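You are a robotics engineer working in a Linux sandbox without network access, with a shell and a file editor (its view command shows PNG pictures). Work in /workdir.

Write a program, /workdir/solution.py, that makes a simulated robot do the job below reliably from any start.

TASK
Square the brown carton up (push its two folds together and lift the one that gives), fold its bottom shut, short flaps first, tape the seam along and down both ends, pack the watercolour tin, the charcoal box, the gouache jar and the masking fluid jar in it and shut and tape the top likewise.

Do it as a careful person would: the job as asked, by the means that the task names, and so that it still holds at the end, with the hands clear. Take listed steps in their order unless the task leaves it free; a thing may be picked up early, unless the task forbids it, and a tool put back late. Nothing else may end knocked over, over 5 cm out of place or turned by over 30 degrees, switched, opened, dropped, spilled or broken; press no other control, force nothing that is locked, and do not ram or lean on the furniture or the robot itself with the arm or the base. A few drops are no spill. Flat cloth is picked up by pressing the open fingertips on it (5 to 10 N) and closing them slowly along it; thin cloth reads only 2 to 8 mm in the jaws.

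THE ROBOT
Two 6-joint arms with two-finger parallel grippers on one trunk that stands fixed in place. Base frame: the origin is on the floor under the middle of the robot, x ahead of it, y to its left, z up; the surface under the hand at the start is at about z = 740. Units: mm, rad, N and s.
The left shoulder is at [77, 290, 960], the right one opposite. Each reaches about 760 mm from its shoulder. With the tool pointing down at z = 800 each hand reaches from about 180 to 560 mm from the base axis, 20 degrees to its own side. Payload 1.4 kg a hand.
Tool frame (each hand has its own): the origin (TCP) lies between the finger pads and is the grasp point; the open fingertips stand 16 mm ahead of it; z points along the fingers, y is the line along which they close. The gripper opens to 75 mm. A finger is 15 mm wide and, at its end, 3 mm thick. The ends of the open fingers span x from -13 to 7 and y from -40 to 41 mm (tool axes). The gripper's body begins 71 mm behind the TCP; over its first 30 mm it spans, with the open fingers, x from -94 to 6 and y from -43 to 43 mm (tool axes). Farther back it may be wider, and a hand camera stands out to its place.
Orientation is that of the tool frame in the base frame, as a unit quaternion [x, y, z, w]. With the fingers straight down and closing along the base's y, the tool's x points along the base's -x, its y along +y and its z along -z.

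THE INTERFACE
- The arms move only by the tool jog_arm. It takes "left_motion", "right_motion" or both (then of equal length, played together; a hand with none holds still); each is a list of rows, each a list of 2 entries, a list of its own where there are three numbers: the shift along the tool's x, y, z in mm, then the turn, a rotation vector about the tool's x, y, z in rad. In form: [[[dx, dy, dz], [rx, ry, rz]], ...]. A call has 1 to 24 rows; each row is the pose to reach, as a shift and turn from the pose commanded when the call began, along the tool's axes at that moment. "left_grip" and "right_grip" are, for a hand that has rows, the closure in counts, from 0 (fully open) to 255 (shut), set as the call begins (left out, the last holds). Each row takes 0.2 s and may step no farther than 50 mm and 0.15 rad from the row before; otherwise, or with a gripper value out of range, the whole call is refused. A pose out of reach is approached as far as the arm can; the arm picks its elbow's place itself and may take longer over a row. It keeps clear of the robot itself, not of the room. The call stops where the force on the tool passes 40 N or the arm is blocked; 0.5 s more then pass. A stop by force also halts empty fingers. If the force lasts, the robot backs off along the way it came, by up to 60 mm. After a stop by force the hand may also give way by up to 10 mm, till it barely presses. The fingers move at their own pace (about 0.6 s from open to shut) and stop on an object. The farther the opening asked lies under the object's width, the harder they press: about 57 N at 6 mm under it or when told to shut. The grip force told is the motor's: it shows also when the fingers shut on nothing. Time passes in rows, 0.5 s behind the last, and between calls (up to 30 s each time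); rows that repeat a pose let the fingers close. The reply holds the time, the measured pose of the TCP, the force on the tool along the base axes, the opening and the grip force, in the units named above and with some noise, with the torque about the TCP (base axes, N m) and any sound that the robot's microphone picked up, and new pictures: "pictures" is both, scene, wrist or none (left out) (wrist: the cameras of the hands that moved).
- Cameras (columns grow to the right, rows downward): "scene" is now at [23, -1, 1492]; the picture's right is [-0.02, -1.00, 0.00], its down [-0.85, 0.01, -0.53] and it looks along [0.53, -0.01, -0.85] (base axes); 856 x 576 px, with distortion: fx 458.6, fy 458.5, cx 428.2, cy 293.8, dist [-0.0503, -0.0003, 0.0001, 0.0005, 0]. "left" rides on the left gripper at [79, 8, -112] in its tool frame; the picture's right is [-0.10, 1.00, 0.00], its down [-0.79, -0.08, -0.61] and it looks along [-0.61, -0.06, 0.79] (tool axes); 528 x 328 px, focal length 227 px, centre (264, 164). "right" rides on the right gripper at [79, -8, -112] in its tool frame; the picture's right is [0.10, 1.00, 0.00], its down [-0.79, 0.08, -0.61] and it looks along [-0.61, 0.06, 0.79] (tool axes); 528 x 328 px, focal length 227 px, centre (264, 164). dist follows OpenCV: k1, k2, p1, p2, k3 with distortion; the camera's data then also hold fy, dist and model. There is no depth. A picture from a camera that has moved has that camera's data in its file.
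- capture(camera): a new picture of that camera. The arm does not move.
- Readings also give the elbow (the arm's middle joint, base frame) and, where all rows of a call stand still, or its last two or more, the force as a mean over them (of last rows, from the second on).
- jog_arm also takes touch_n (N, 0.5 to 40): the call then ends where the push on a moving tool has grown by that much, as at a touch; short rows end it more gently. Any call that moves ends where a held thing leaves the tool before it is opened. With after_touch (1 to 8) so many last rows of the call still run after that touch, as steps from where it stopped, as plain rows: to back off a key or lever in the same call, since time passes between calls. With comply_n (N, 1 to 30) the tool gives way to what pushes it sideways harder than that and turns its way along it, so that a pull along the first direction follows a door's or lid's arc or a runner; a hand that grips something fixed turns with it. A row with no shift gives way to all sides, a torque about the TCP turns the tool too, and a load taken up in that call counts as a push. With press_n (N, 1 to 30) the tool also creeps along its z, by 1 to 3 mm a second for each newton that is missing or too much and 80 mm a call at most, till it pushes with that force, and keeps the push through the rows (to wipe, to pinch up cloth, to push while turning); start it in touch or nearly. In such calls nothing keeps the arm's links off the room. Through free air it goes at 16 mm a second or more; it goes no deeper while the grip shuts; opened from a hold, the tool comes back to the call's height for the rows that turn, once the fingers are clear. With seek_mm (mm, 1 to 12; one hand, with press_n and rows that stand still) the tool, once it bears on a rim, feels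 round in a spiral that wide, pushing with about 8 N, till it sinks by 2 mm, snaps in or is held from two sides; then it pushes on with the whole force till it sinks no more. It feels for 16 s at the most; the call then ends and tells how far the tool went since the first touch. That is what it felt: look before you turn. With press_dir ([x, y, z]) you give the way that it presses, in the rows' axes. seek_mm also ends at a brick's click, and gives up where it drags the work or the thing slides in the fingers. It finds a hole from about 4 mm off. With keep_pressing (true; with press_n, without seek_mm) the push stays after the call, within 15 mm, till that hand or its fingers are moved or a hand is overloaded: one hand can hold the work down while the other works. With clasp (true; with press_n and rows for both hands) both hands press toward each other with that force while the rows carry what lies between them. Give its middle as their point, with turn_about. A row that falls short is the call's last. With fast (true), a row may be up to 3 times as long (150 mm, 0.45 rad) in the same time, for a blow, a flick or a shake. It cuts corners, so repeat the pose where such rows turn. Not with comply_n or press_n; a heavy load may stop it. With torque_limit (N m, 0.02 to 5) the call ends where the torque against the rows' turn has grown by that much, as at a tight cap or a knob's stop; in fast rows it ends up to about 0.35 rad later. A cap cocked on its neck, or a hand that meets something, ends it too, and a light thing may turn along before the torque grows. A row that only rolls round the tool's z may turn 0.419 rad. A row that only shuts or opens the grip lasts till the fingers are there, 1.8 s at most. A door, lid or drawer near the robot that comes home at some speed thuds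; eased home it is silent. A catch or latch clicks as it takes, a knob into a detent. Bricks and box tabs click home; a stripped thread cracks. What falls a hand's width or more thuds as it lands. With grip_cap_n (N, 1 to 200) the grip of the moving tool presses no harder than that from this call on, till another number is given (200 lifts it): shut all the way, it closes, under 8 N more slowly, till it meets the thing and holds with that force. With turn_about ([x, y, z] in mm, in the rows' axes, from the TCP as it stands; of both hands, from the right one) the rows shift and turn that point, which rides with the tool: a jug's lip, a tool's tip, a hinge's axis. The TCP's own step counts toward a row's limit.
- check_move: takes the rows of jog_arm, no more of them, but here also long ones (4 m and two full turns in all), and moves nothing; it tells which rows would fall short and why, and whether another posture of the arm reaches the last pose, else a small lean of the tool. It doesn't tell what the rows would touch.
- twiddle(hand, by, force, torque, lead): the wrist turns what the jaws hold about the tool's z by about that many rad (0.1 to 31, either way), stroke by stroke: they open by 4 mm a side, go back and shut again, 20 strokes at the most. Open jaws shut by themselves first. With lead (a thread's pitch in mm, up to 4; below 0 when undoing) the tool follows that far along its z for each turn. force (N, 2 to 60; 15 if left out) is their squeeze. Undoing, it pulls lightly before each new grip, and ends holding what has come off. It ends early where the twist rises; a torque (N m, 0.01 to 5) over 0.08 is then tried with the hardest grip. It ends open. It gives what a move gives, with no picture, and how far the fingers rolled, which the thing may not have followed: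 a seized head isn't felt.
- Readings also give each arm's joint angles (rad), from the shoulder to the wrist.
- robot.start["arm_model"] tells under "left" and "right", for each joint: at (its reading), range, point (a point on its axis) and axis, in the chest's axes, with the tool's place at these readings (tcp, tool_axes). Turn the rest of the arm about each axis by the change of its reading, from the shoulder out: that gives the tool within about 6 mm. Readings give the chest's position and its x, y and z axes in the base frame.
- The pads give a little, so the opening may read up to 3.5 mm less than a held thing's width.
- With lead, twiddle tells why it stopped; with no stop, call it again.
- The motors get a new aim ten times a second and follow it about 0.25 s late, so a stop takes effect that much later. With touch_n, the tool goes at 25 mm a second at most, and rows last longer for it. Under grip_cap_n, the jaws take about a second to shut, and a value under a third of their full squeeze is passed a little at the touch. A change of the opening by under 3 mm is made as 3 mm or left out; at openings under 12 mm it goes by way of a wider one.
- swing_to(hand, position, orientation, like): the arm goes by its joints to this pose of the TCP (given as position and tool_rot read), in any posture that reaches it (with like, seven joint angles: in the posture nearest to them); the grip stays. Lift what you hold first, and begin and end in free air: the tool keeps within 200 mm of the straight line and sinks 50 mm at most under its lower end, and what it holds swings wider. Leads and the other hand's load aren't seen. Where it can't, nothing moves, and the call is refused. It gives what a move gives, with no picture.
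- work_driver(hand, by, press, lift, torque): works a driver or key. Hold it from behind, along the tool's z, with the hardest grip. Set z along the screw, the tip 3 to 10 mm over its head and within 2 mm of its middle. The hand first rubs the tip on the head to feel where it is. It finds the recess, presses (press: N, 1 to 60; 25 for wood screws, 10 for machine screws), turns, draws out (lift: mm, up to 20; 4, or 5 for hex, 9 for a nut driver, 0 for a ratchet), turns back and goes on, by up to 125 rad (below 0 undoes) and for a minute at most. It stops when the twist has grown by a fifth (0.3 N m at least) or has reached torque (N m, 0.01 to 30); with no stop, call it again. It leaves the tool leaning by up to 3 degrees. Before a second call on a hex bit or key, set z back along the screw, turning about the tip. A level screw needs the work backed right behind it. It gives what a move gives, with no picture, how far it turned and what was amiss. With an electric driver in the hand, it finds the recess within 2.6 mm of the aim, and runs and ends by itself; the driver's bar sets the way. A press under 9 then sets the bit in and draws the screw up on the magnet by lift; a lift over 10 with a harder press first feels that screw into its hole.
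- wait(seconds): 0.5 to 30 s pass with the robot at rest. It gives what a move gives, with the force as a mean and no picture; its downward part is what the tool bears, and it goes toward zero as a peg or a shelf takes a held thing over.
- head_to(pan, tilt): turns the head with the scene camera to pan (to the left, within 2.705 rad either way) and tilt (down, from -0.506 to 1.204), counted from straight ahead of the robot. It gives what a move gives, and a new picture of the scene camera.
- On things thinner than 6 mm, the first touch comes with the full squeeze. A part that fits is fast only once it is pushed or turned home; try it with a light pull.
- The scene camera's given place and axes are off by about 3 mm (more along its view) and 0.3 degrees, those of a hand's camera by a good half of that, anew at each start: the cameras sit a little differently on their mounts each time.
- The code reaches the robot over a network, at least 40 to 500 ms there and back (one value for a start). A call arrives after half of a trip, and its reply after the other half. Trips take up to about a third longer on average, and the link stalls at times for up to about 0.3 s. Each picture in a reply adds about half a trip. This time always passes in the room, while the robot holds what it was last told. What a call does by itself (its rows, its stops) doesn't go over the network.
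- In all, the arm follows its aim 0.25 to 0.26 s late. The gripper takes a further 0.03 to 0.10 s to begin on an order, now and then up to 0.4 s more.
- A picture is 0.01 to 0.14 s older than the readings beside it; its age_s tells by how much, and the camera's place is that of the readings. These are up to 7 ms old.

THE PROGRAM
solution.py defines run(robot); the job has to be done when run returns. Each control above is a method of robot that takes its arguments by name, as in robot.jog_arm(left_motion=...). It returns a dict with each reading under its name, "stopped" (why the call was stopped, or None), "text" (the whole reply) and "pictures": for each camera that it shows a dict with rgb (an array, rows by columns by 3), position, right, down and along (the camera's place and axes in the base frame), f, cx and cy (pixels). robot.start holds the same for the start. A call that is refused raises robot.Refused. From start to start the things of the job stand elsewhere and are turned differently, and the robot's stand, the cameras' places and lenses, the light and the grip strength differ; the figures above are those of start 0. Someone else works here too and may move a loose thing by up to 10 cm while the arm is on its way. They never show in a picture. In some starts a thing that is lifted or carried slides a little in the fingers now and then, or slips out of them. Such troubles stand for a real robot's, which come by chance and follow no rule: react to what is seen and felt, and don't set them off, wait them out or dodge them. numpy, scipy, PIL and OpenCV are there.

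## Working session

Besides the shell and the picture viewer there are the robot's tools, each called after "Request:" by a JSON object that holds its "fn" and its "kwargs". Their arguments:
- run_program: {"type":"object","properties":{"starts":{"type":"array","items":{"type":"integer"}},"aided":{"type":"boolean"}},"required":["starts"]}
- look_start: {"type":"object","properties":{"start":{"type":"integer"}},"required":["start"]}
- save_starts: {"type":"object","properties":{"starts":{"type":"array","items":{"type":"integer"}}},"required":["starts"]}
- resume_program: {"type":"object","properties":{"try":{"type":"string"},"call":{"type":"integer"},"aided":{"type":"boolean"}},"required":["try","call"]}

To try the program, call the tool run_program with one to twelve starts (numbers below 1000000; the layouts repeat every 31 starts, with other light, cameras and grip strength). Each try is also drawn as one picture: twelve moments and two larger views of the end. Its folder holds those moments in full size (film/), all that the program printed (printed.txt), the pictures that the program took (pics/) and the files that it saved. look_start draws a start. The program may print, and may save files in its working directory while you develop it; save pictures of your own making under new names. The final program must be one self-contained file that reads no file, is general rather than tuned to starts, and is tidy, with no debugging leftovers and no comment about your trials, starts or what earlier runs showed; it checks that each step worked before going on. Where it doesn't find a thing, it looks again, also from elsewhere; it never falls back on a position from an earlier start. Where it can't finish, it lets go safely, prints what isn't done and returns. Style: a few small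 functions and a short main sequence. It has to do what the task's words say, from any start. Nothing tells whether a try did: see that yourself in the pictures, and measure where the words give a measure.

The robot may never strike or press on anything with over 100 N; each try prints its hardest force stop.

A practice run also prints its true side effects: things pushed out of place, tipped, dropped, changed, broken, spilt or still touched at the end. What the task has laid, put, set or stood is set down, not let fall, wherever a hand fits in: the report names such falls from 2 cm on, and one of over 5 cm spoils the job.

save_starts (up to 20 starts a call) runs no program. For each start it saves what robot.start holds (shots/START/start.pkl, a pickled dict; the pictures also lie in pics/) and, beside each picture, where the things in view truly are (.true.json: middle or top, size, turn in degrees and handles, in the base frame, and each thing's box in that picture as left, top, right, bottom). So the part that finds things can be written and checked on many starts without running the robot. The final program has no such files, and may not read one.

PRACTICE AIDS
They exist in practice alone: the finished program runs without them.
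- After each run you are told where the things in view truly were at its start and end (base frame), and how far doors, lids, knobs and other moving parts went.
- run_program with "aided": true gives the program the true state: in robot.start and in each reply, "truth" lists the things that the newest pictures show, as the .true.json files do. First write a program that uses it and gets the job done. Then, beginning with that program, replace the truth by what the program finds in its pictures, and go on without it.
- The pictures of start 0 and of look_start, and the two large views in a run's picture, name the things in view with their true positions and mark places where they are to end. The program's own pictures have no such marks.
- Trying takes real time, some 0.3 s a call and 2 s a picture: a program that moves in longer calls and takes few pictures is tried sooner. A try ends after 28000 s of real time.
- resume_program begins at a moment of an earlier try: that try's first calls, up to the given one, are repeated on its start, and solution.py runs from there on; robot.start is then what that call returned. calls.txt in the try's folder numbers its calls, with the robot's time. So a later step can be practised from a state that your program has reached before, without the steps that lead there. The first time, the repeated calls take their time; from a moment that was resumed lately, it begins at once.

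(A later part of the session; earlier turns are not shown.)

Request:
{"fn": "run_program", "kwargs": {"starts": [1000,1001,1002,1003,1004,1005,1006,1007,1008,1009,1010,1011], "aided": false}}

```text
start 1000: the program ran to its end; ended at 1560 s after 795 calls; force stops 0; side effects: none; picture: runs/089_start1000/film.png
truly, at the start (base frame, mm): watercolour tin middle [426.0, -52.0, 751.0], turned -84.0 degrees; brown carton inside top [552.0, -171.0, 813.0], turned -152.0 degrees; charcoal box middle [491.0, 69.0, 753.0], turned -146.0 degrees; gouache jar middle [673.0, -51.0, 761.0], turned -110.0 degrees; masking fluid jar middle [639.0, 26.0, 761.0], turned 14.0 degrees; brown carton back bottom flap middle [409.0, -200.0, 751.0], turned to 0.0 degrees (shut 90.0, open 0.0); brown carton back wall middle [450.0, -276.0, 751.0], turned to 178.0 degrees (shut 90.0, open 0.0); brown carton front bottom flap middle [533.0, -134.0, 742.0], turned to 0.0 degrees (shut 90.0, open 0.0); brown carton back top flap middle [490.0, -352.0, 751.0], turned to 0.0 degrees (shut 90.0, open 0.0); brown carton left bottom flap middle [561.0, -123.0, 748.0], turned to 0.0 degrees (shut 90.0, open 0.0); brown carton left wall middle [600.0, -196.0, 748.0], turned to 2.0 degrees (shut 90.0, open 0.0); brown carton left top flap middle [639.0, -269.0, 748.0], turned to 0.0 degrees (shut 90.0, open 0.0)
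truly, at the end (base frame, mm): brown carton middle [462.0, -73.0, 792.0], turned -36.0 degrees; frame side middle [472.0, -854.0, 827.0], turned -90.0 degrees; red tape gun middle [544.0, -635.0, 769.0], turned 8.0 degrees
truly, parts that move: brown carton back bottom flap turns from 90 (shut) to 0 (open) degrees: 0 at the start, 0 to 90.4 on the way, 89.9 at the end; brown carton back wall turns from 90 (shut) to 0 (open) degrees: 178 at the start, 45 to 178 on the way, 92.8 at the end; brown carton front bottom flap turns from 90 (shut) to 0 (open) degrees: 0 at the start, 0 to 90.4 on the way, 90 at the end; brown carton back top flap turns from 90 (shut) to 0 (open) degrees: 0 at the start, -1 to 90.4 on the way, 90.1 at the end; brown carton left bottom flap turns from 90 (shut) to 0 (open) degrees: 0 at the start, 0 to 164.5 on the way, 89.7 at the end; brown carton left wall turns from 90 (shut) to 0 (open) degrees: 2 at the start, 2 to 135 on the way, 87.2 at the end; brown carton left top flap turns from 90 (shut) to 0 (open) degrees: 0 at the start, -114.1 to 161.9 on the way, 90.3 at the end; brown carton front top flap turns from 90 (shut) to 0 (open) degrees: 0 at the start, -2.8 to 90.3 on the way, 90.3 at the end
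The carton is packed and taped.

start 1001: the program ran to its end; ended at 1206 s after 748 calls; force stops 0; side effects: none; picture: runs/089_start1001/film.png
truly, at the start (base frame, mm): brown carton middle [527.0, -119.0, 742.0], turned -112.0 degrees; watercolour tin middle [431.0, 147.0, 751.0], turned -105.0 degrees; brown carton inside top [486.0, -102.0, 813.0], turned -112.0 degrees; charcoal box middle [539.0, 268.0, 753.0], turned 90.0 degrees; gouache jar middle [560.0, 110.0, 761.0], turned -83.0 degrees; masking fluid jar middle [566.0, 188.0, 761.0], turned 133.0 degrees; brown carton back bottom flap middle [394.0, -215.0, 751.0], turned to 0.0 degrees (shut 90.0, open 0.0); brown carton front bottom flap middle [448.0, -86.0, 742.0], turned to 0.0 degrees (shut 90.0, open 0.0); brown carton left bottom flap middle [463.0, -60.0, 748.0], turned to 0.0 degrees (shut 90.0, open 0.0); brown carton back wall middle [474.0, -248.0, 751.0], turned to 178.0 degrees (shut 90.0, open 0.0); brown carton left wall middle [539.0, -91.0, 748.0], turned to 2.0 degrees (shut 90.0, open 0.0); brown carton back top flap middle [554.0, -281.0, 751.0], turned to 0.0 degrees (shut 90.0, open 0.0); brown carton left top flap middle [615.0, -123.0, 748.0], turned to 0.0 degrees (shut 90.0, open 0.0); brown carton front top flap middle [607.0, -152.0, 742.0], turned to 0.0 degrees (shut 90.0, open 0.0)
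truly, at the end (base frame, mm): brown carton middle [452.0, 2.0, 792.0], turned -36.0 degrees; frame side middle [422.0, -704.0, 827.0], turned -90.0 degrees; frame side middle [422.0, -771.0, 827.0], turned 90.0 degrees; wooden holder middle [422.0, -737.0, 753.0], turned -90.0 degrees; red tape gun middle [479.0, -472.0, 769.0], turned 9.0 degrees; glazing sheet middle [575.0, -730.0, 808.0], turned -90.0 degrees
truly, parts that move: brown carton back bottom flap turns from 90 (shut) to 0 (open) degrees: 0 at the start, 0 to 90.3 on the way, 90 at the end; brown carton front bottom flap turns from 90 (shut) to 0 (open) degrees: 0 at the start, 0 to 90.4 on the way, 90 at the end; brown carton left bottom flap turns from 90 (shut) to 0 (open) degrees: 0 at the start, 0 to 162.9 on the way, 89.7 at the end; brown carton back wall turns from 90 (shut) to 0 (open) degrees: 178 at the start, 45 to 178 on the way, 92.2 at the end; brown carton left wall turns from 90 (shut) to 0 (open) degrees: 2 at the start, 2 to 135 on the way, 87.8 at the end; brown carton back top flap turns from 90 (shut) to 0 (open) degrees: 0 at the start, -1.1 to 90.4 on the way, 90.1 at the end; brown carton left top flap turns from 90 (shut) to 0 (open) degrees: 0 at the start, -120.8 to 161.5 on the way, 90 at the end; brown carton front top flap turns from 90 (shut) to 0 (open) degrees: 0 at the start, -1.9 to 90.3 on the way, 90.3 at the end
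The carton is packed and taped.

start 1002: the program ran to its end; ended at 1161 s after 737 calls; force stops 0; side effects: none; picture: runs/089_start1002/film.png
truly, at the start (base frame, mm): brown carton middle [395.0, -116.0, 742.0], turned -74.0 degrees; watercolour tin middle [442.0, 97.0, 751.0], turned -102.0 degrees; brown carton inside top [352.0, -128.0, 813.0], turned -74.0 degrees; charcoal box middle [318.0, 196.0, 753.0], turned 33.0 degrees; gouache jar middle [550.0, 71.0, 761.0], turned -10.0 degrees; masking fluid jar middle [614.0, 150.0, 761.0], turned -50.0 degrees; brown carton front bottom flap middle [312.0, -140.0, 742.0], turned to 0.0 degrees (shut 90.0, open 0.0); brown carton left bottom flap middle [308.0, -110.0, 748.0], turned to 0.0 degrees (shut 90.0, open 0.0); brown carton back bottom flap middle [352.0, -274.0, 751.0], turned to 0.0 degrees (shut 90.0, open 0.0); brown carton left wall middle [387.0, -87.0, 748.0], turned to 2.0 degrees (shut 90.0, open 0.0); brown carton back wall middle [434.0, -250.0, 751.0], turned to 178.0 degrees (shut 90.0, open 0.0); brown carton left top flap middle [466.0, -64.0, 748.0], turned to 0.0 degrees (shut 90.0, open 0.0); brown carton front top flap middle [478.0, -92.0, 742.0], turned to 0.0 degrees (shut 90.0, open 0.0); brown carton back top flap middle [517.0, -226.0, 751.0], turned to 0.0 degrees (shut 90.0, open 0.0); carton leaflet middle [714.0, -179.0, 873.0], turned -91.0 degrees; red tape gun middle [492.0, -508.0, 769.0], turned 10.0 degrees
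truly, at the end (base frame, mm): brown carton middle [458.0, -31.0, 792.0], turned -39.0 degrees; frame side middle [372.0, -704.0, 827.0], turned -90.0 degrees; frame side middle [372.0, -771.0, 827.0], turned 90.0 degrees; wooden holder middle [372.0, -737.0, 753.0], turned -90.0 degrees; glazing sheet middle [525.0, -730.0, 808.0], turned -90.0 degrees; red tape gun middle [496.0, -509.0, 769.0], turned 10.0 degrees; small picture middle [585.0, -730.0, 808.0], turned -90.0 degrees; slotted stand middle [557.0, -730.0, 754.0], turned -90.0 degrees
truly, parts that move: brown carton front bottom flap turns from 90 (shut) to 0 (open) degrees: 0 at the start, 0 to 90.4 on the way, 90.1 at the end; brown carton left bottom flap turns from 90 (shut) to 0 (open) degrees: 0 at the start, 0 to 163 on the way, 89.7 at the end; brown carton back bottom flap turns from 90 (shut) to 0 (open) degrees: 0 at the start, 0 to 90.3 on the way, 90 at the end; brown carton left wall turns from 90 (shut) to 0 (open) degrees: 2 at the start, 2 to 135 on the way, 87.3 at the end; brown carton back wall turns from 90 (shut) to 0 (open) degrees: 178 at the start, 45 to 178 on the way, 92.7 at the end; brown carton left top flap turns from 90 (shut) to 0 (open) degrees: 0 at the start, -114.1 to 161.3 on the way, 89.9 at the end; brown carton front top flap turns from 90 (shut) to 0 (open) degrees: 0 at the start, -1.3 to 90.4 on the way, 90.3 at the end; brown carton back top flap turns from 90 (shut) to 0 (open) degrees: 0 at the start, -0.9 to 90.4 on the way, 90.1 at the end
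The carton is packed and taped.

start 1003: the program ran to its end; ended at 1007 s after 548 calls; force stops 1, the hardest at 40 N; side effects: none; picture: runs/089_start1003/film.png
truly, at the start (base frame, mm): brown carton middle [475.0, -89.0, 742.0], turned -92.0 degrees; watercolour tin middle [730.0, 126.0, 751.0], turned 151.0 degrees; brown carton inside top [430.0, -87.0, 813.0], turned -92.0 degrees; charcoal box middle [436.0, 66.0, 753.0], turned -84.0 degrees; gouache jar middle [687.0, -66.0, 761.0], turned 105.0 degrees; masking fluid jar middle [565.0, 178.0, 761.0], turned -84.0 degrees; brown carton back bottom flap middle [384.0, -226.0, 751.0], turned to 0.0 degrees (shut 90.0, open 0.0); brown carton front bottom flap middle [389.0, -86.0, 742.0], turned to 0.0 degrees (shut 90.0, open 0.0); brown carton back wall middle [470.0, -229.0, 751.0], turned to 178.0 degrees (shut 90.0, open 0.0); brown carton left bottom flap middle [393.0, -56.0, 748.0], turned to 0.0 degrees (shut 90.0, open 0.0); brown carton left wall middle [476.0, -59.0, 748.0], turned to 2.0 degrees (shut 90.0, open 0.0); brown carton back top flap middle [556.0, -231.0, 751.0], turned to 0.0 degrees (shut 90.0, open 0.0); brown carton front top flap middle [561.0, -92.0, 742.0], turned to 0.0 degrees (shut 90.0, open 0.0); brown carton left top flap middle [558.0, -61.0, 748.0], turned to 0.0 degrees (shut 90.0, open 0.0); red tape gun middle [553.0, -535.0, 769.0], turned 26.0 degrees
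truly, at the end (base frame, mm): brown carton middle [471.0, -251.0, 792.0], turned -164.0 degrees; watercolour tin middle [790.0, 30.0, 751.0], turned 130.0 degrees; brown carton inside top [451.0, -183.0, 748.0], turned -164.0 degrees; charcoal box middle [424.0, 207.0, 753.0], turned -84.0 degrees; gouache jar middle [470.0, 135.0, 761.0], turned 107.0 degrees; masking fluid jar middle [386.0, 125.0, 761.0], turned -84.0 degrees; frame side middle [472.0, -754.0, 827.0], turned -90.0 degrees; frame side middle [472.0, -821.0, 827.0], turned 90.0 degrees; brown carton right top flap middle [322.0, -222.0, 859.0], turned to -55.8 degrees (shut 90.0, open 0.0); wooden holder middle [472.0, -788.0, 753.0], turned -90.0 degrees; red tape gun middle [560.0, -540.0, 769.0], turned 26.0 degrees; brown carton front top flap middle [471.0, -252.0, 879.0], turned to -1.2 degrees (shut 90.0, open 0.0); brown carton right wall middle [350.0, -212.0, 792.0], turned to 87.3 degrees (shut 90.0, open 0.0)
truly, parts that move: brown carton back bottom flap turns from 90 (shut) to 0 (open) degrees: 0 at the start, 0 to 90.4 on the way, 89.9 at the end; brown carton front bottom flap turns from 90 (shut) to 0 (open) degrees: 0 at the start, 0 to 90.4 on the way, 90.1 at the end; brown carton back wall turns from 90 (shut) to 0 (open) degrees: 178 at the start, 45 to 178 on the way, 92.7 at the end; brown carton left bottom flap turns from 90 (shut) to 0 (open) degrees: 0 at the start, 0 to 164.5 on the way, 89.8 at the end; brown carton left wall turns from 90 (shut) to 0 (open) degrees: 2 at the start, 2 to 135 on the way, 87.3 at the end; brown carton back top flap turns from 90 (shut) to 0 (open) degrees: 0 at the start, -0.3 to 1.3 on the way, -0.3 at the end; brown carton front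 top flap turns from 90 (shut) to 0 (open) degrees: 0 at the start, -5 to 0.5 on the way, -1.2 at the end; brown carton left top flap turns from 90 (shut) to 0 (open) degrees: 0 at the start, -112.1 to 1.1 on the way, -57 at the end
Trouble: the gouache jar has been moved.
Trouble: the gouache jar has been moved.
Trouble: no hand can move the watercolour tin.
Trouble: a move ended early: stopped in row 8 (left hand): the force on the tool passed its limit at 40 N (the readings are from after the stop); the commanded pose is now the measured one.
Trouble: no hand gets at the watercolour tin.
Trouble: no hand gets at the watercolour tin.
Trouble: no hand gets at the watercolour tin.
Trouble: no hand gets at the watercolour tin.
Not done: packing the watercolour tin; packing the charcoal box; packing the gouache jar; packing the masking fluid jar; bringing it back to the middle; folding the short top flaps; folding the long top flaps; taping the top; putting the tape gun back

start 1004: the program ran to its end; ended at 1294 s after 717 calls; force stops 0; side effects: none; picture: runs/089_start1004/film.png
truly, at the start (base frame, mm): watercolour tin middle [381.0, 26.0, 751.0], turned -131.0 degrees; brown carton inside top [367.0, -170.0, 813.0], turned -92.0 degrees; charcoal box middle [267.0, 147.0, 753.0], turned 56.0 degrees; gouache jar middle [531.0, 53.0, 761.0], turned -160.0 degrees; masking fluid jar middle [541.0, 134.0, 761.0], turned -109.0 degrees; brown carton front bottom flap middle [325.0, -168.0, 742.0], turned to 0.0 degrees (shut 90.0, open 0.0); brown carton left bottom flap middle [330.0, -138.0, 748.0], turned to 0.0 degrees (shut 90.0, open 0.0); brown carton back bottom flap middle [321.0, -308.0, 751.0], turned to 0.0 degrees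 (shut 90.0, open 0.0); brown carton left wall middle [412.0, -141.0, 748.0], turned to 2.0 degrees (shut 90.0, open 0.0); brown carton back wall middle [407.0, -311.0, 751.0], turned to 178.0 degrees (shut 90.0, open 0.0); brown carton left top flap middle [494.0, -143.0, 748.0], turned to 0.0 degrees (shut 90.0, open 0.0); brown carton front top flap middle [498.0, -173.0, 742.0], turned to 0.0 degrees (shut 90.0, open 0.0); brown carton back top flap middle [493.0, -313.0, 751.0], turned to 0.0 degrees (shut 90.0, open 0.0); red tape gun middle [433.0, -561.0, 769.0], turned 19.0 degrees; carton leaflet middle [754.0, -155.0, 873.0], turned -87.0 degrees
truly, at the end (base frame, mm): brown carton middle [463.0, -66.0, 792.0], turned -38.0 degrees; frame side middle [322.0, -804.0, 827.0], turned -90.0 degrees; red tape gun middle [434.0, -565.0, 769.0], turned 19.0 degrees; frame side middle [322.0, -871.0, 827.0], turned 90.0 degrees; wooden holder middle [322.0, -837.0, 753.0], turned -90.0 degrees; glazing sheet middle [475.0, -830.0, 808.0], turned -90.0 degrees
truly, parts that move: brown carton front bottom flap turns from 90 (shut) to 0 (open) degrees: 0 at the start, 0 to 90.4 on the way, 90 at the end; brown carton left bottom flap turns from 90 (shut) to 0 (open) degrees: 0 at the start, 0 to 164.5 on the way, 89.7 at the end; brown carton back bottom flap turns from 90 (shut) to 0 (open) degrees: 0 at the start, 0 to 90.4 on the way, 90 at the end; brown carton left wall turns from 90 (shut) to 0 (open) degrees: 2 at the start, 2 to 135 on the way, 87.3 at the end; brown carton back wall turns from 90 (shut) to 0 (open) degrees: 178 at the start, 45 to 178 on the way, 92.7 at the end; brown carton left top flap turns from 90 (shut) to 0 (open) degrees: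 0 at the start, -116.5 to 160.8 on the way, 90 at the end; brown carton front top flap turns from 90 (shut) to 0 (open) degrees: 0 at the start, -1.5 to 90.3 on the way, 90.3 at the end; brown carton back top flap turns from 90 (shut) to 0 (open) degrees: 0 at the start, -1.1 to 90.4 on the way, 90.1 at the end
The carton is packed and taped.

start 1005: the program ran to its end; ended at 1167 s after 745 calls; force stops 0; side effects: none; picture: runs/089_start1005/film.png
truly, at the start (base frame, mm): brown carton middle [382.0, -180.0, 742.0], turned -90.0 degrees; watercolour tin middle [296.0, -10.0, 751.0], turned 78.0 degrees; brown carton inside top [337.0, -180.0, 813.0], turned -90.0 degrees; charcoal box middle [373.0, 98.0, 753.0], turned -140.0 degrees; gouache jar middle [426.0, -14.0, 761.0], turned 150.0 degrees; masking fluid jar middle [534.0, 46.0, 761.0], turned -113.0 degrees; brown carton back bottom flap middle [296.0, -320.0, 751.0], turned to 0.0 degrees (shut 90.0, open 0.0); brown carton front bottom flap middle [296.0, -180.0, 742.0], turned to 0.0 degrees (shut 90.0, open 0.0); brown carton back wall middle [382.0, -320.0, 751.0], turned to 178.0 degrees (shut 90.0, open 0.0); brown carton left bottom flap middle [300.0, -150.0, 748.0], turned to 0.0 degrees (shut 90.0, open 0.0); brown carton left wall middle [382.0, -150.0, 748.0], turned to 2.0 degrees (shut 90.0, open 0.0); brown carton back top flap middle [468.0, -320.0, 751.0], turned to 0.0 degrees (shut 90.0, open 0.0); brown carton front top flap middle [468.0, -180.0, 742.0], turned to 0.0 degrees (shut 90.0, open 0.0); brown carton left top flap middle [464.0, -150.0, 748.0], turned to 0.0 degrees (shut 90.0, open 0.0); red tape gun middle [416.0, -566.0, 769.0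], turned 10.0 degrees; carton leaflet middle [716.0, -250.0, 873.0], turned -90.0 degrees
truly, at the end (base frame, mm): brown carton middle [455.0, -74.0, 792.0], turned -37.0 degrees; red tape gun middle [417.0, -568.0, 769.0], turned 10.0 degrees; frame side middle [322.0, -804.0, 827.0], turned -90.0 degrees; frame side middle [322.0, -871.0, 827.0], turned 90.0 degrees; wooden holder middle [322.0, -837.0, 753.0], turned -90.0 degrees; glazing sheet middle [475.0, -830.0, 808.0], turned -90.0 degrees; small picture middle [535.0, -830.0, 808.0], turned -90.0 degrees; brown carton back wall middle [371.0, -191.0, 792.0], turned to 91.3 degrees (shut 90.0, open 0.0)
truly, parts that move: brown carton back bottom flap turns from 90 (shut) to 0 (open) degrees: 0 at the start, -2.6 to 90.4 on the way, 89.9 at the end; brown carton front bottom flap turns from 90 (shut) to 0 (open) degrees: 0 at the start, -2.6 to 90.4 on the way, 90 at the end; brown carton back wall turns from 90 (shut) to 0 (open) degrees: 178 at the start, 45 to 178 on the way, 91.3 at the end; brown carton left bottom flap turns from 90 (shut) to 0 (open) degrees: 0 at the start, 0 to 164.7 on the way, 89.7 at the end; brown carton left wall turns from 90 (shut) to 0 (open) degrees: 2 at the start, 2 to 135 on the way, 88.7 at the end; brown carton back top flap turns from 90 (shut) to 0 (open) degrees: 0 at the start, -1 to 90.4 on the way, 90 at the end; brown carton front top flap turns from 90 (shut) to 0 (open) degrees: 0 at the start, -1.9 to 90.4 on the way, 90.3 at the end; brown carton left top flap turns from 90 (shut) to 0 (open) degrees: 0 at the start, -115.6 to 161.7 on the way, 90.3 at the end
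The carton is packed and taped.

start 1006: the program ran to its end; ended at 1288 s after 751 calls; force stops 0; side effects: none; picture: runs/089_start1006/film.png
truly, at the start (base frame, mm): watercolour tin middle [433.0, 68.0, 751.0], turned -154.0 degrees; brown carton inside top [401.0, -167.0, 813.0], turned -100.0 degrees; charcoal box middle [562.0, -16.0, 753.0], turned 86.0 degrees; gouache jar middle [547.0, 183.0, 761.0], turned -2.0 degrees; masking fluid jar middle [469.0, 186.0, 761.0], turned 176.0 degrees; brown carton left bottom flap middle [369.0, -131.0, 748.0], turned to 0.0 degrees (shut 90.0, open 0.0); brown carton front bottom flap middle [360.0, -160.0, 742.0], turned to 0.0 degrees (shut 90.0, open 0.0); brown carton left wall middle [450.0, -144.0, 748.0], turned to 2.0 degrees (shut 90.0, open 0.0); brown carton back bottom flap middle [337.0, -298.0, 751.0], turned to 0.0 degrees (shut 90.0, open 0.0); brown carton back wall middle [422.0, -312.0, 751.0], turned to 178.0 degrees (shut 90.0, open 0.0); brown carton left top flap middle [531.0, -158.0, 748.0], turned to 0.0 degrees (shut 90.0, open 0.0); brown carton front top flap middle [530.0, -188.0, 742.0], turned to 0.0 degrees (shut 90.0, open 0.0); brown carton back top flap middle [507.0, -326.0, 751.0], turned to 0.0 degrees (shut 90.0, open 0.0)
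truly, at the end (base frame, mm): brown carton middle [463.0, -31.0, 792.0], turned -38.0 degrees; frame side middle [422.0, -754.0, 827.0], turned -90.0 degrees; frame side middle [422.0, -821.0, 827.0], turned 90.0 degrees; wooden holder middle [422.0, -787.0, 753.0], turned -90.0 degrees
truly, parts that move: brown carton left bottom flap turns from 90 (shut) to 0 (open) degrees: 0 at the start, 0 to 164.1 on the way, 89.7 at the end; brown carton front bottom flap turns from 90 (shut) to 0 (open) degrees: 0 at the start, 0 to 90.4 on the way, 90 at the end; brown carton left wall turns from 90 (shut) to 0 (open) degrees: 2 at the start, 2 to 135 on the way, 87.5 at the end; brown carton back bottom flap turns from 90 (shut) to 0 (open) degrees: 0 at the start, 0 to 90.3 on the way, 90 at the end; brown carton back wall turns from 90 (shut) to 0 (open) degrees: 178 at the start, 45 to 178 on the way, 92.5 at the end; brown carton left top flap turns from 90 (shut) to 0 (open) degrees: 0 at the start, -115.4 to 161.4 on the way, 90.1 at the end; brown carton front top flap turns from 90 (shut) to 0 (open) degrees: 0 at the start, -1.5 to 90.4 on the way, 90.3 at the end; brown carton back top flap turns from 90 (shut) to 0 (open) degrees: 0 at the start, -1.5 to 90.4 on the way, 90.1 at the end
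The carton is packed and taped.

start 1007: the program ran to its end; ended at 1328 s after 797 calls; force stops 0; side effects: none; picture: runs/089_start1007/film.png
truly, at the start (base frame, mm): brown carton middle [409.0, -216.0, 742.0], turned -78.0 degrees; watercolour tin middle [237.0, -94.0, 751.0], turned -13.0 degrees; brown carton inside top [365.0, -225.0, 813.0], turned -78.0 degrees; charcoal box middle [342.0, 39.0, 753.0], turned -131.0 degrees; gouache jar middle [430.0, -64.0, 761.0], turned 8.0 degrees; masking fluid jar middle [493.0, 40.0, 761.0], turned -122.0 degrees; brown carton left bottom flap middle [322.0, -204.0, 748.0], turned to 0.0 degrees (shut 90.0, open 0.0); brown carton front bottom flap middle [325.0, -235.0, 742.0], turned to 0.0 degrees (shut 90.0, open 0.0); brown carton back bottom flap middle [355.0, -371.0, 751.0], turned to 0.0 degrees (shut 90.0, open 0.0); brown carton left wall middle [402.0, -186.0, 748.0], turned to 2.0 degrees (shut 90.0, open 0.0); brown carton back wall middle [439.0, -352.0, 751.0], turned to 178.0 degrees (shut 90.0, open 0.0); brown carton left top flap middle [483.0, -169.0, 748.0], turned to 0.0 degrees (shut 90.0, open 0.0); brown carton front top flap middle [493.0, -197.0, 742.0], turned to 0.0 degrees (shut 90.0, open 0.0); brown carton back top flap middle [523.0, -334.0, 751.0], turned to 0.0 degrees (shut 90.0, open 0.0); red tape gun middle [461.0, -617.0, 769.0], turned -3.0 degrees; carton leaflet middle [727.0, -287.0, 873.0], turned -106.0 degrees
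truly, at the end (base frame, mm): brown carton middle [458.0, -70.0, 792.0], turned -37.0 degrees; frame side middle [322.0, -854.0, 827.0], turned -90.0 degrees; red tape gun middle [465.0, -618.0, 769.0], turned -4.0 degrees; frame side middle [322.0, -921.0, 827.0], turned 90.0 degrees; wooden holder middle [322.0, -888.0, 753.0], turned -90.0 degrees; glazing sheet middle [475.0, -880.0, 808.0], turned -90.0 degrees
truly, parts that move: brown carton left bottom flap turns from 90 (shut) to 0 (open) degrees: 0 at the start, 0 to 163.6 on the way, 89.7 at the end; brown carton front bottom flap turns from 90 (shut) to 0 (open) degrees: 0 at the start, 0 to 90.4 on the way, 90.1 at the end; brown carton back bottom flap turns from 90 (shut) to 0 (open) degrees: 0 at the start, 0 to 90.3 on the way, 90 at the end; brown carton left wall turns from 90 (shut) to 0 (open) degrees: 2 at the start, 2 to 135 on the way, 87.2 at the end; brown carton back wall turns from 90 (shut) to 0 (open) degrees: 178 at the start, 45 to 178 on the way, 92.8 at the end; brown carton left top flap turns from 90 (shut) to 0 (open) degrees: 0 at the start, -114.1 to 161.3 on the way, 90 at the end; brown carton front top flap turns from 90 (shut) to 0 (open) degrees: 0 at the start, -1.4 to 90.3 on the way, 90.3 at the end; brown carton back top flap turns from 90 (shut) to 0 (open) degrees: 0 at the start, -1 to 90.3 on the way, 90.1 at the end
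Trouble: a move ended early: stopped in row 6 (right hand): the held thing left the tool; the commanded pose is now the measured one.
The carton is packed and taped.

start 1008: the program ran to its end; ended at 202 s after 124 calls; force stops 0; side effects: none; picture: runs/089_start1008/film.png
truly, at the start (base frame, mm): brown carton middle [496.0, -183.0, 742.0], turned -72.0 degrees; watercolour tin middle [490.0, -14.0, 751.0], turned 95.0 degrees; brown carton inside top [454.0, -197.0, 813.0], turned -72.0 degrees; charcoal box middle [480.0, 101.0, 753.0], turned -146.0 degrees; gouache jar middle [584.0, 68.0, 761.0], turned -14.0 degrees; masking fluid jar middle [687.0, 111.0, 761.0], turned -32.0 degrees; brown carton front bottom flap middle [415.0, -210.0, 742.0], turned to 0.0 degrees (shut 90.0, open 0.0); brown carton back bottom flap middle [459.0, -343.0, 751.0], turned to 0.0 degrees (shut 90.0, open 0.0); brown carton left bottom flap middle [409.0, -181.0, 748.0], turned to 0.0 degrees (shut 90.0, open 0.0); brown carton back wall middle [541.0, -316.0, 751.0], turned to 178.0 degrees (shut 90.0, open 0.0); brown carton left wall middle [487.0, -154.0, 748.0], turned to 2.0 degrees (shut 90.0, open 0.0); brown carton left top flap middle [565.0, -128.0, 748.0], turned to 0.0 degrees (shut 90.0, open 0.0); brown carton front top flap middle [578.0, -156.0, 742.0], turned to 0.0 degrees (shut 90.0, open 0.0); brown carton back top flap middle [623.0, -288.0, 751.0], turned to 0.0 degrees (shut 90.0, open 0.0); red tape gun middle [619.0, -574.0, 769.0], turned -6.0 degrees
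truly, at the end (base frame, mm): watercolour tin middle [627.0, 1.0, 751.0], turned 140.0 degrees; brown carton inside top [362.0, -139.0, 813.0], turned -83.0 degrees; charcoal box middle [492.0, 155.0, 753.0], turned -100.0 degrees; gouache jar middle [584.0, 68.0, 761.0], turned -14.0 degrees; masking fluid jar middle [687.0, 111.0, 761.0], turned -32.0 degrees; frame side middle [472.0, -804.0, 827.0], turned -90.0 degrees; brown carton back bottom flap middle [338.0, -283.0, 751.0], turned to 0.0 degrees (shut 90.0, open 0.0); frame side middle [472.0, -871.0, 827.0], turned 90.0 degrees; wooden holder middle [472.0, -837.0, 753.0], turned -90.0 degrees
truly, parts that move: brown carton front bottom flap turns from 90 (shut) to 0 (open) degrees: 0 at the start, 0 to 0.1 on the way, 0.1 at the end; brown carton back bottom flap turns from 90 (shut) to 0 (open) degrees: 0 at the start, 0 to 0 on the way, 0 at the end; brown carton left bottom flap turns from 90 (shut) to 0 (open) degrees: 0 at the start, 0 to 0 on the way, 0 at the end; brown carton back wall turns from 90 (shut) to 0 (open) degrees: 178 at the start, 178 to 178 on the way, 178 at the end; brown carton left wall turns from 90 (shut) to 0 (open) degrees: 2 at the start, 2 to 2 on the way, 2 at the end; brown carton left top flap turns from 90 (shut) to 0 (open) degrees: 0 at the start, 0 to 0.1 on the way, 0.1 at the end; brown carton front top flap turns from 90 (shut) to 0 (open) degrees: 0 at the start, 0 to 0.1 on the way, 0.1 at the end; brown carton back top flap turns from 90 (shut) to 0 (open) degrees: 0 at the start, 0 to 0 on the way, 0 at the end
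Trouble: the right hand can't reach [ 440. -400.  812.].
Trouble: the right hand can't reach [ 440. -401.  812.].
Trouble: the right hand can't reach [ 440. -401.  812.].
Trouble: the carton isn't square.
Trouble: the carton isn't square.
Trouble: the carton isn't square.
Not done: squaring the carton up; standing it bottom up; folding the short bottom flaps; folding the long bottom flaps; taping the bottom; turning it back; laying it on its side; standing it on its bottom; opening its top; bringing it to the right hand; packing the watercolour tin; packing the charcoal box; packing the gouache jar; packing the masking fluid jar; bringing it back to the middle; folding the short top flaps; folding the long top flaps; taping the top; putting the tape gun back

start 1009: the program ran to its end; ended at 1232 s after 778 calls; force stops 0; side effects: none; picture: runs/089_start1009/film.png
truly, at the start (base frame, mm): brown carton middle [369.0, -176.0, 742.0], turned -98.0 degrees; watercolour tin middle [335.0, 19.0, 751.0], turned -8.0 degrees; brown carton inside top [325.0, -169.0, 813.0], turned -98.0 degrees; charcoal box middle [338.0, 126.0, 753.0], turned -88.0 degrees; gouache jar middle [551.0, -5.0, 761.0], turned -170.0 degrees; masking fluid jar middle [501.0, 92.0, 761.0], turned -116.0 degrees; brown carton back wall middle [349.0, -314.0, 751.0], turned to 178.0 degrees (shut 90.0, open 0.0); brown carton back bottom flap middle [263.0, -302.0, 751.0], turned to 0.0 degrees (shut 90.0, open 0.0); brown carton front bottom flap middle [283.0, -163.0, 742.0], turned to 0.0 degrees (shut 90.0, open 0.0); brown carton left wall middle [373.0, -146.0, 748.0], turned to 2.0 degrees (shut 90.0, open 0.0); brown carton left bottom flap middle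 [291.0, -134.0, 748.0], turned to 0.0 degrees (shut 90.0, open 0.0); brown carton back top flap middle [434.0, -327.0, 751.0], turned to 0.0 degrees (shut 90.0, open 0.0); brown carton front top flap middle [454.0, -188.0, 742.0], turned to 0.0 degrees (shut 90.0, open 0.0); brown carton left top flap middle [455.0, -158.0, 748.0], turned to 0.0 degrees (shut 90.0, open 0.0); red tape gun middle [483.0, -509.0, 769.0], turned 15.0 degrees
truly, at the end (base frame, mm): brown carton middle [462.0, -40.0, 792.0], turned -37.0 degrees; frame side middle [372.0, -804.0, 827.0], turned -90.0 degrees; red tape gun middle [484.0, -513.0, 769.0], turned 14.0 degrees; frame side middle [372.0, -871.0, 827.0], turned 90.0 degrees; wooden holder middle [372.0, -837.0, 753.0], turned -90.0 degrees; glazing sheet middle [525.0, -830.0, 808.0], turned -90.0 degrees
truly, parts that move: brown carton back wall turns from 90 (shut) to 0 (open) degrees: 178 at the start, 45 to 178 on the way, 92.8 at the end; brown carton back bottom flap turns from 90 (shut) to 0 (open) degrees: 0 at the start, -0.1 to 90.3 on the way, 90 at the end; brown carton front bottom flap turns from 90 (shut) to 0 (open) degrees: 0 at the start, -0.4 to 90.4 on the way, 90 at the end; brown carton left wall turns from 90 (shut) to 0 (open) degrees: 2 at the start, 2 to 135 on the way, 87.2 at the end; brown carton left bottom flap turns from 90 (shut) to 0 (open) degrees: 0 at the start, 0 to 164.1 on the way, 89.7 at the end; brown carton back top flap turns from 90 (shut) to 0 (open) degrees: 0 at the start, -1.8 to 90.4 on the way, 90.1 at the end; brown carton front top flap turns from 90 (shut) to 0 (open) degrees: 0 at the start, -1.7 to 90.4 on the way, 90.3 at the end; brown carton left top flap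 turns from 90 (shut) to 0 (open) degrees: 0 at the start, -116.4 to 161.1 on the way, 90 at the end
The carton is packed and taped.

start 1010: the program ran to its end; ended at 1491 s after 805 calls; force stops 0; side effects: none; picture: runs/089_start1010/film.png
truly, at the start (base frame, mm): brown carton middle [514.0, -211.0, 742.0], turned -109.0 degrees; watercolour tin middle [519.0, 40.0, 751.0], turned 143.0 degrees; brown carton inside top [472.0, -197.0, 813.0], turned -109.0 degrees; charcoal box middle [413.0, 44.0, 753.0], turned 3.0 degrees; gouache jar middle [636.0, 61.0, 761.0], turned 46.0 degrees; masking fluid jar middle [615.0, 139.0, 761.0], turned 103.0 degrees; brown carton back bottom flap middle [387.0, -316.0, 751.0], turned to 0.0 degrees (shut 90.0, open 0.0); brown carton front bottom flap middle [432.0, -183.0, 742.0], turned to 0.0 degrees (shut 90.0, open 0.0); brown carton left bottom flap middle [446.0, -156.0, 748.0], turned to 0.0 degrees (shut 90.0, open 0.0); brown carton back wall middle [468.0, -344.0, 751.0], turned to 178.0 degrees (shut 90.0, open 0.0); brown carton left wall middle [524.0, -183.0, 748.0], turned to 2.0 degrees (shut 90.0, open 0.0); brown carton back top flap middle [550.0, -372.0, 751.0], turned to 0.0 degrees (shut 90.0, open 0.0); brown carton front top flap middle [596.0, -239.0, 742.0], turned to 0.0 degrees (shut 90.0, open 0.0); brown carton left top flap middle [602.0, -210.0, 748.0], turned to 0.0 degrees (shut 90.0, open 0.0)
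truly, at the end (base frame, mm): brown carton middle [463.0, -68.0, 792.0], turned -37.0 degrees; frame side middle [472.0, -804.0, 827.0], turned -90.0 degrees; frame side middle [472.0, -871.0, 827.0], turned 90.0 degrees; wooden holder middle [472.0, -837.0, 753.0], turned -90.0 degrees
truly, parts that move: brown carton back bottom flap turns from 90 (shut) to 0 (open) degrees: 0 at the start, 0 to 90.3 on the way, 90 at the end; brown carton front bottom flap turns from 90 (shut) to 0 (open) degrees: 0 at the start, 0 to 90.4 on the way, 90 at the end; brown carton left bottom flap turns from 90 (shut) to 0 (open) degrees: 0 at the start, 0 to 163.2 on the way, 89.7 at the end; brown carton back wall turns from 90 (shut) to 0 (open) degrees: 178 at the start, 45 to 178 on the way, 92.7 at the end; brown carton left wall turns from 90 (shut) to 0 (open) degrees: 2 at the start, 2 to 135 on the way, 87.3 at the end; brown carton back top flap turns from 90 (shut) to 0 (open) degrees: 0 at the start, -0.9 to 90.4 on the way, 90 at the end; brown carton front top flap turns from 90 (shut) to 0 (open) degrees: 0 at the start, -3.6 to 90.4 on the way, 90.3 at the end; brown carton left top flap turns from 90 (shut) to 0 (open) degrees: 0 at the start, -115.2 to 162.1 on the way, 90.2 at the end
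Trouble: the watercolour tin has been moved.
The carton is packed and taped.

start 1011: the program ran to its end; ended at 1355 s after 765 calls; force stops 0; side effects: none; picture: runs/089_start1011/film.png
truly, at the start (base frame, mm): watercolour tin middle [357.0, 89.0, 751.0], turned 148.0 degrees; brown carton inside top [434.0, -102.0, 813.0], turned -86.0 degrees; charcoal box middle [297.0, 224.0, 753.0], turned -111.0 degrees; gouache jar middle [463.0, 161.0, 761.0], turned -18.0 degrees; masking fluid jar middle [540.0, 230.0, 761.0], turned 96.0 degrees; brown carton left bottom flap middle [394.0, -75.0, 748.0], turned to 0.0 degrees (shut 90.0, open 0.0); brown carton front bottom flap middle [392.0, -105.0, 742.0], turned to 0.0 degrees (shut 90.0, open 0.0); brown carton left wall middle [476.0, -68.0, 748.0], turned to 2.0 degrees (shut 90.0, open 0.0); brown carton back bottom flap middle [403.0, -244.0, 751.0], turned to 0.0 degrees (shut 90.0, open 0.0); brown carton back wall middle [489.0, -238.0, 751.0], turned to 178.0 degrees (shut 90.0, open 0.0); brown carton left top flap middle [558.0, -62.0, 748.0], turned to 0.0 degrees (shut 90.0, open 0.0); brown carton front top flap middle [564.0, -92.0, 742.0], turned to 0.0 degrees (shut 90.0, open 0.0); brown carton back top flap middle [575.0, -231.0, 751.0], turned to 0.0 degrees (shut 90.0, open 0.0)
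truly, at the end (base frame, mm): brown carton middle [458.0, 18.0, 792.0], turned -39.0 degrees; frame side middle [322.0, -704.0, 827.0], turned -90.0 degrees; frame side middle [322.0, -771.0, 827.0], turned 90.0 degrees; wooden holder middle [322.0, -737.0, 753.0], turned -90.0 degrees; red tape gun middle [408.0, -456.0, 769.0], turned -1.0 degrees; glazing sheet middle [475.0, -730.0, 808.0], turned -90.0 degrees; small picture middle [535.0, -730.0, 808.0], turned -90.0 degrees; slotted stand middle [507.0, -730.0, 754.0], turned -90.0 degrees
truly, parts that move: brown carton left bottom flap turns from 90 (shut) to 0 (open) degrees: 0 at the start, -0.2 to 163.7 on the way, 89.7 at the end; brown carton front bottom flap turns from 90 (shut) to 0 (open) degrees: 0 at the start, 0 to 90.3 on the way, 90.1 at the end; brown carton left wall turns from 90 (shut) to 0 (open) degrees: 2 at the start, 2 to 135 on the way, 87.2 at the end; brown carton back bottom flap turns from 90 (shut) to 0 (open) degrees: 0 at the start, 0 to 90.3 on the way, 90 at the end; brown carton back wall turns from 90 (shut) to 0 (open) degrees: 178 at the start, 45 to 178 on the way, 92.8 at the end; brown carton left top flap turns from 90 (shut) to 0 (open) degrees: 0 at the start, -115 to 161.6 on the way, 90 at the end; brown carton front top flap turns from 90 (shut) to 0 (open) degrees: 0 at the start, -1.3 to 90.3 on the way, 90.3 at the end; brown carton back top flap turns from 90 (shut) to 0 (open) degrees: 0 at the start, -1.5 to 90.4 on the way, 90.1 at the end
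The carton is packed and taped.
```

```bash
cd /workdir; cp solution.py solution_089.py; ls runs/089_start1008 runs/089_start1008/pics | head -80; cat x/core.py
```

```text
runs/089_start1008:
calls.txt
film
film.png
pics
printed.txt
solution.py

runs/089_start1008/pics:
000_left.json
000_left.png
000_right.json
000_right.png
000_scene.json
000_scene.png
002_scene.json
002_scene.png
003_scene.json
003_scene.png
007_left.json
007_left.png
008_right.json
008_right.png
011_left.json
011_left.png
012_right.json
012_right.png
015_left.json
015_left.png
016_right.json
016_right.png
018_left.json
018_left.png
019_right.json
019_right.png
023_left.json
023_left.png
024_right.json
024_right.png
027_left.json
027_left.png
028_right.json
028_right.png
029_scene.json
029_scene.png
034_scene.json
034_scene.png
035_scene.json
035_scene.png
038_left.json
038_left.png
039_scene.json
039_scene.png
042_left.json
042_left.png
043_scene.json
043_scene.png
056_left.json
056_left.png
057_scene.json
057_scene.png
058_scene.json
058_scene.png
062_right.json
062_right.png
063_scene.json
063_scene.png
066_right.json
066_right.png
067_scene.json
067_scene.png
080_right.json
080_right.png
081_scene.json
081_scene.png
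085_left.json
085_left.png
086_right.json
086_right.png
087_scene.json
# offline import of the program's parts
import glob,sys,pickle,json
for _f in sorted(glob.glob('/workdir/src/[a-z]_*.py')): exec(compile(open(_f).read(),_f,'exec'))
from PIL import Image,ImageDraw
print=_print
def loadpic(f):
    f=f[:-4] if f.endswith('.png') else f
    c=json.load(open(f+'.json')); c['rgb']=np.array(Image.open(f+'.png').convert('RGB')); return c
def devlog(run): return pickle.load(open((glob.glob(f'/workdir/runs/{run}')+glob.glob(f'/workdir/runs/{run}_*'))[0]+'/dev.pkl','rb'))
def rundir(run): return (glob.glob(f'/workdir/runs/{run}')+glob.glob(f'/workdir/runs/{run}_*'))[0]
def sheet(ims,cols,out='/workdir/x/a.png',scale=1):
    ims=[cv2.resize(i,None,fx=scale,fy=scale,interpolation=cv2.INTER_AREA) if scale!=1 else i for i in ims]
    ims=[np.dstack([i]*3) if i.ndim==2 else i for i in ims]
    h,w=max(i.shape[0] for i in ims),max(i.shape[1] for i in ims); S=np.zeros((h*-(-len(ims)//cols),w*cols,3),np.uint8)
    for k,i in enumerate(ims): S[k//cols*h:k//cols*h+i.shape[0],k%cols*w:k%cols*w+i.shape[1]]=i
    Image.fromarray(S).save(out)
SURVEY=(0,1,2,3,4,5,7,8,10,12,14,19)
def truths(log):
    T={}
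    for l in log:
        for t in l[3].get('truth',[]): T[t['name'].replace('brown carton ','')]=t
    return T
def true_states(T):
    o={}
    t=T['inside']; m=np.array([*t['top'][:2],0.])+45*heading(t['yaw']+90,0)+70*heading(t['yaw'],0); o['carton']=[m[0],m[1],t['yaw']+90]
    for k,n,d in (('gun','red tape gun',0),('watercolour tin',)*2+(90,),('charcoal box',)*2+(90,),('gouache jar',)*2+(0,),('masking fluid jar',)*2+(0,),('leaflet','carton leaflet',90)):
        if n in T: o[k]=[*T[n]['centre'][:2],T[n]['yaw']+d]
    return o
def draw(rgb,view,camera,parts,colour=None,k=1):
    places=outline(view,camera,parts)
    for p in view.project(points_at(parts,places),camera): cv2.circle(rgb,tuple(np.int32((p+.5)*k)),1,(0,255,0),-1)
def arms_at(reading):
    arms=Arm('left'),Arm('right')
    for a in arms: a.read(reading)
    return arms
def pictures(d):
    log=pickle.load(open(d+'/dev.pkl','rb'))['log']; out=[]; last=None
    F=[f for f in sorted(glob.glob(d+'/pics/*.png'),key=lambda f:int(os.path.basename(f).split('_')[0])) if not os.path.basename(f).startswith('000')]
    for n,name,kw,r in log:
        if 'left_width' in r: last=r
        if name in ('capture','head_to'):
            f=F.pop(0); assert f.endswith(kw.get('camera','scene')+'.png'),(f,kw); out.append((n,kw.get('camera','scene'),f,last,r))
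    return out,log
def survey_pics(s,run='063'):
    P,log=pictures(f'/workdir/runs/{run}_start{s}')
    return [(c,loadpic(f),last) for n,c,f,last,r in P],truths(log)
def fake(n):
    st=pickle.load(open(f'/workdir/shots/{n}/start.pkl','rb')); tr=pickle.load(open('/workdir/x/lay.pkl','rb'))[n]
    class Ro: start=st
    rig=Rig(Ro()); fx,ly=tr['edges']; rig.front=50*round(fx/50); rig.left_edge=50*round(ly/50)
    if n in (6,15,17,20,27): rig.front,rig.left_edge={6:(250,250),15:(200,150),17:(250,200),20:(250,150),27:(350,350)}[n]
    tr.setdefault('gun',[rig.front+220,rig.left_edge-790,10]); tr['tape gun']=tr['gun']
    for k,t in rig.things.items(): t.state[:3]=tr[k]; rig.known.add(k)
    l=tr.get('leaflet',[rig.front+480,tr['carton'][1],0]); sheet_=spot(*l)@shift(-96)
    rig.fixed+=[Box(sheet_@Ry(29.5),(-4,200),(-215,215),(-10,310)),Box(np.eye(4),(rig.front+85,1200),(-1500,rig.left_edge-960),(0,930))]
    rig.fixed[1].span[0,1]=180
    for a in rig.arms: a.q=ASIDE.copy(); a.anchor(); a.rest()
    rig.back=at(sheet_,patch([0],(-210,210),0))[:,0].min()
    rig.work=spot(max(410,rig.front+70),np.clip(rig.gun.state[1]+420,-125,-40))
    return rig
def mkview(rig,pic,cam,arm):
    table=patch(range(380,600,10),range(-650,130,10),TABLE); bare=np.min([b.distance(table) for b in rig.boxes()[1:]],0)>25
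    return View(pic,cam,rig.arms,table[bare],(arm or rig).table_colours)
```

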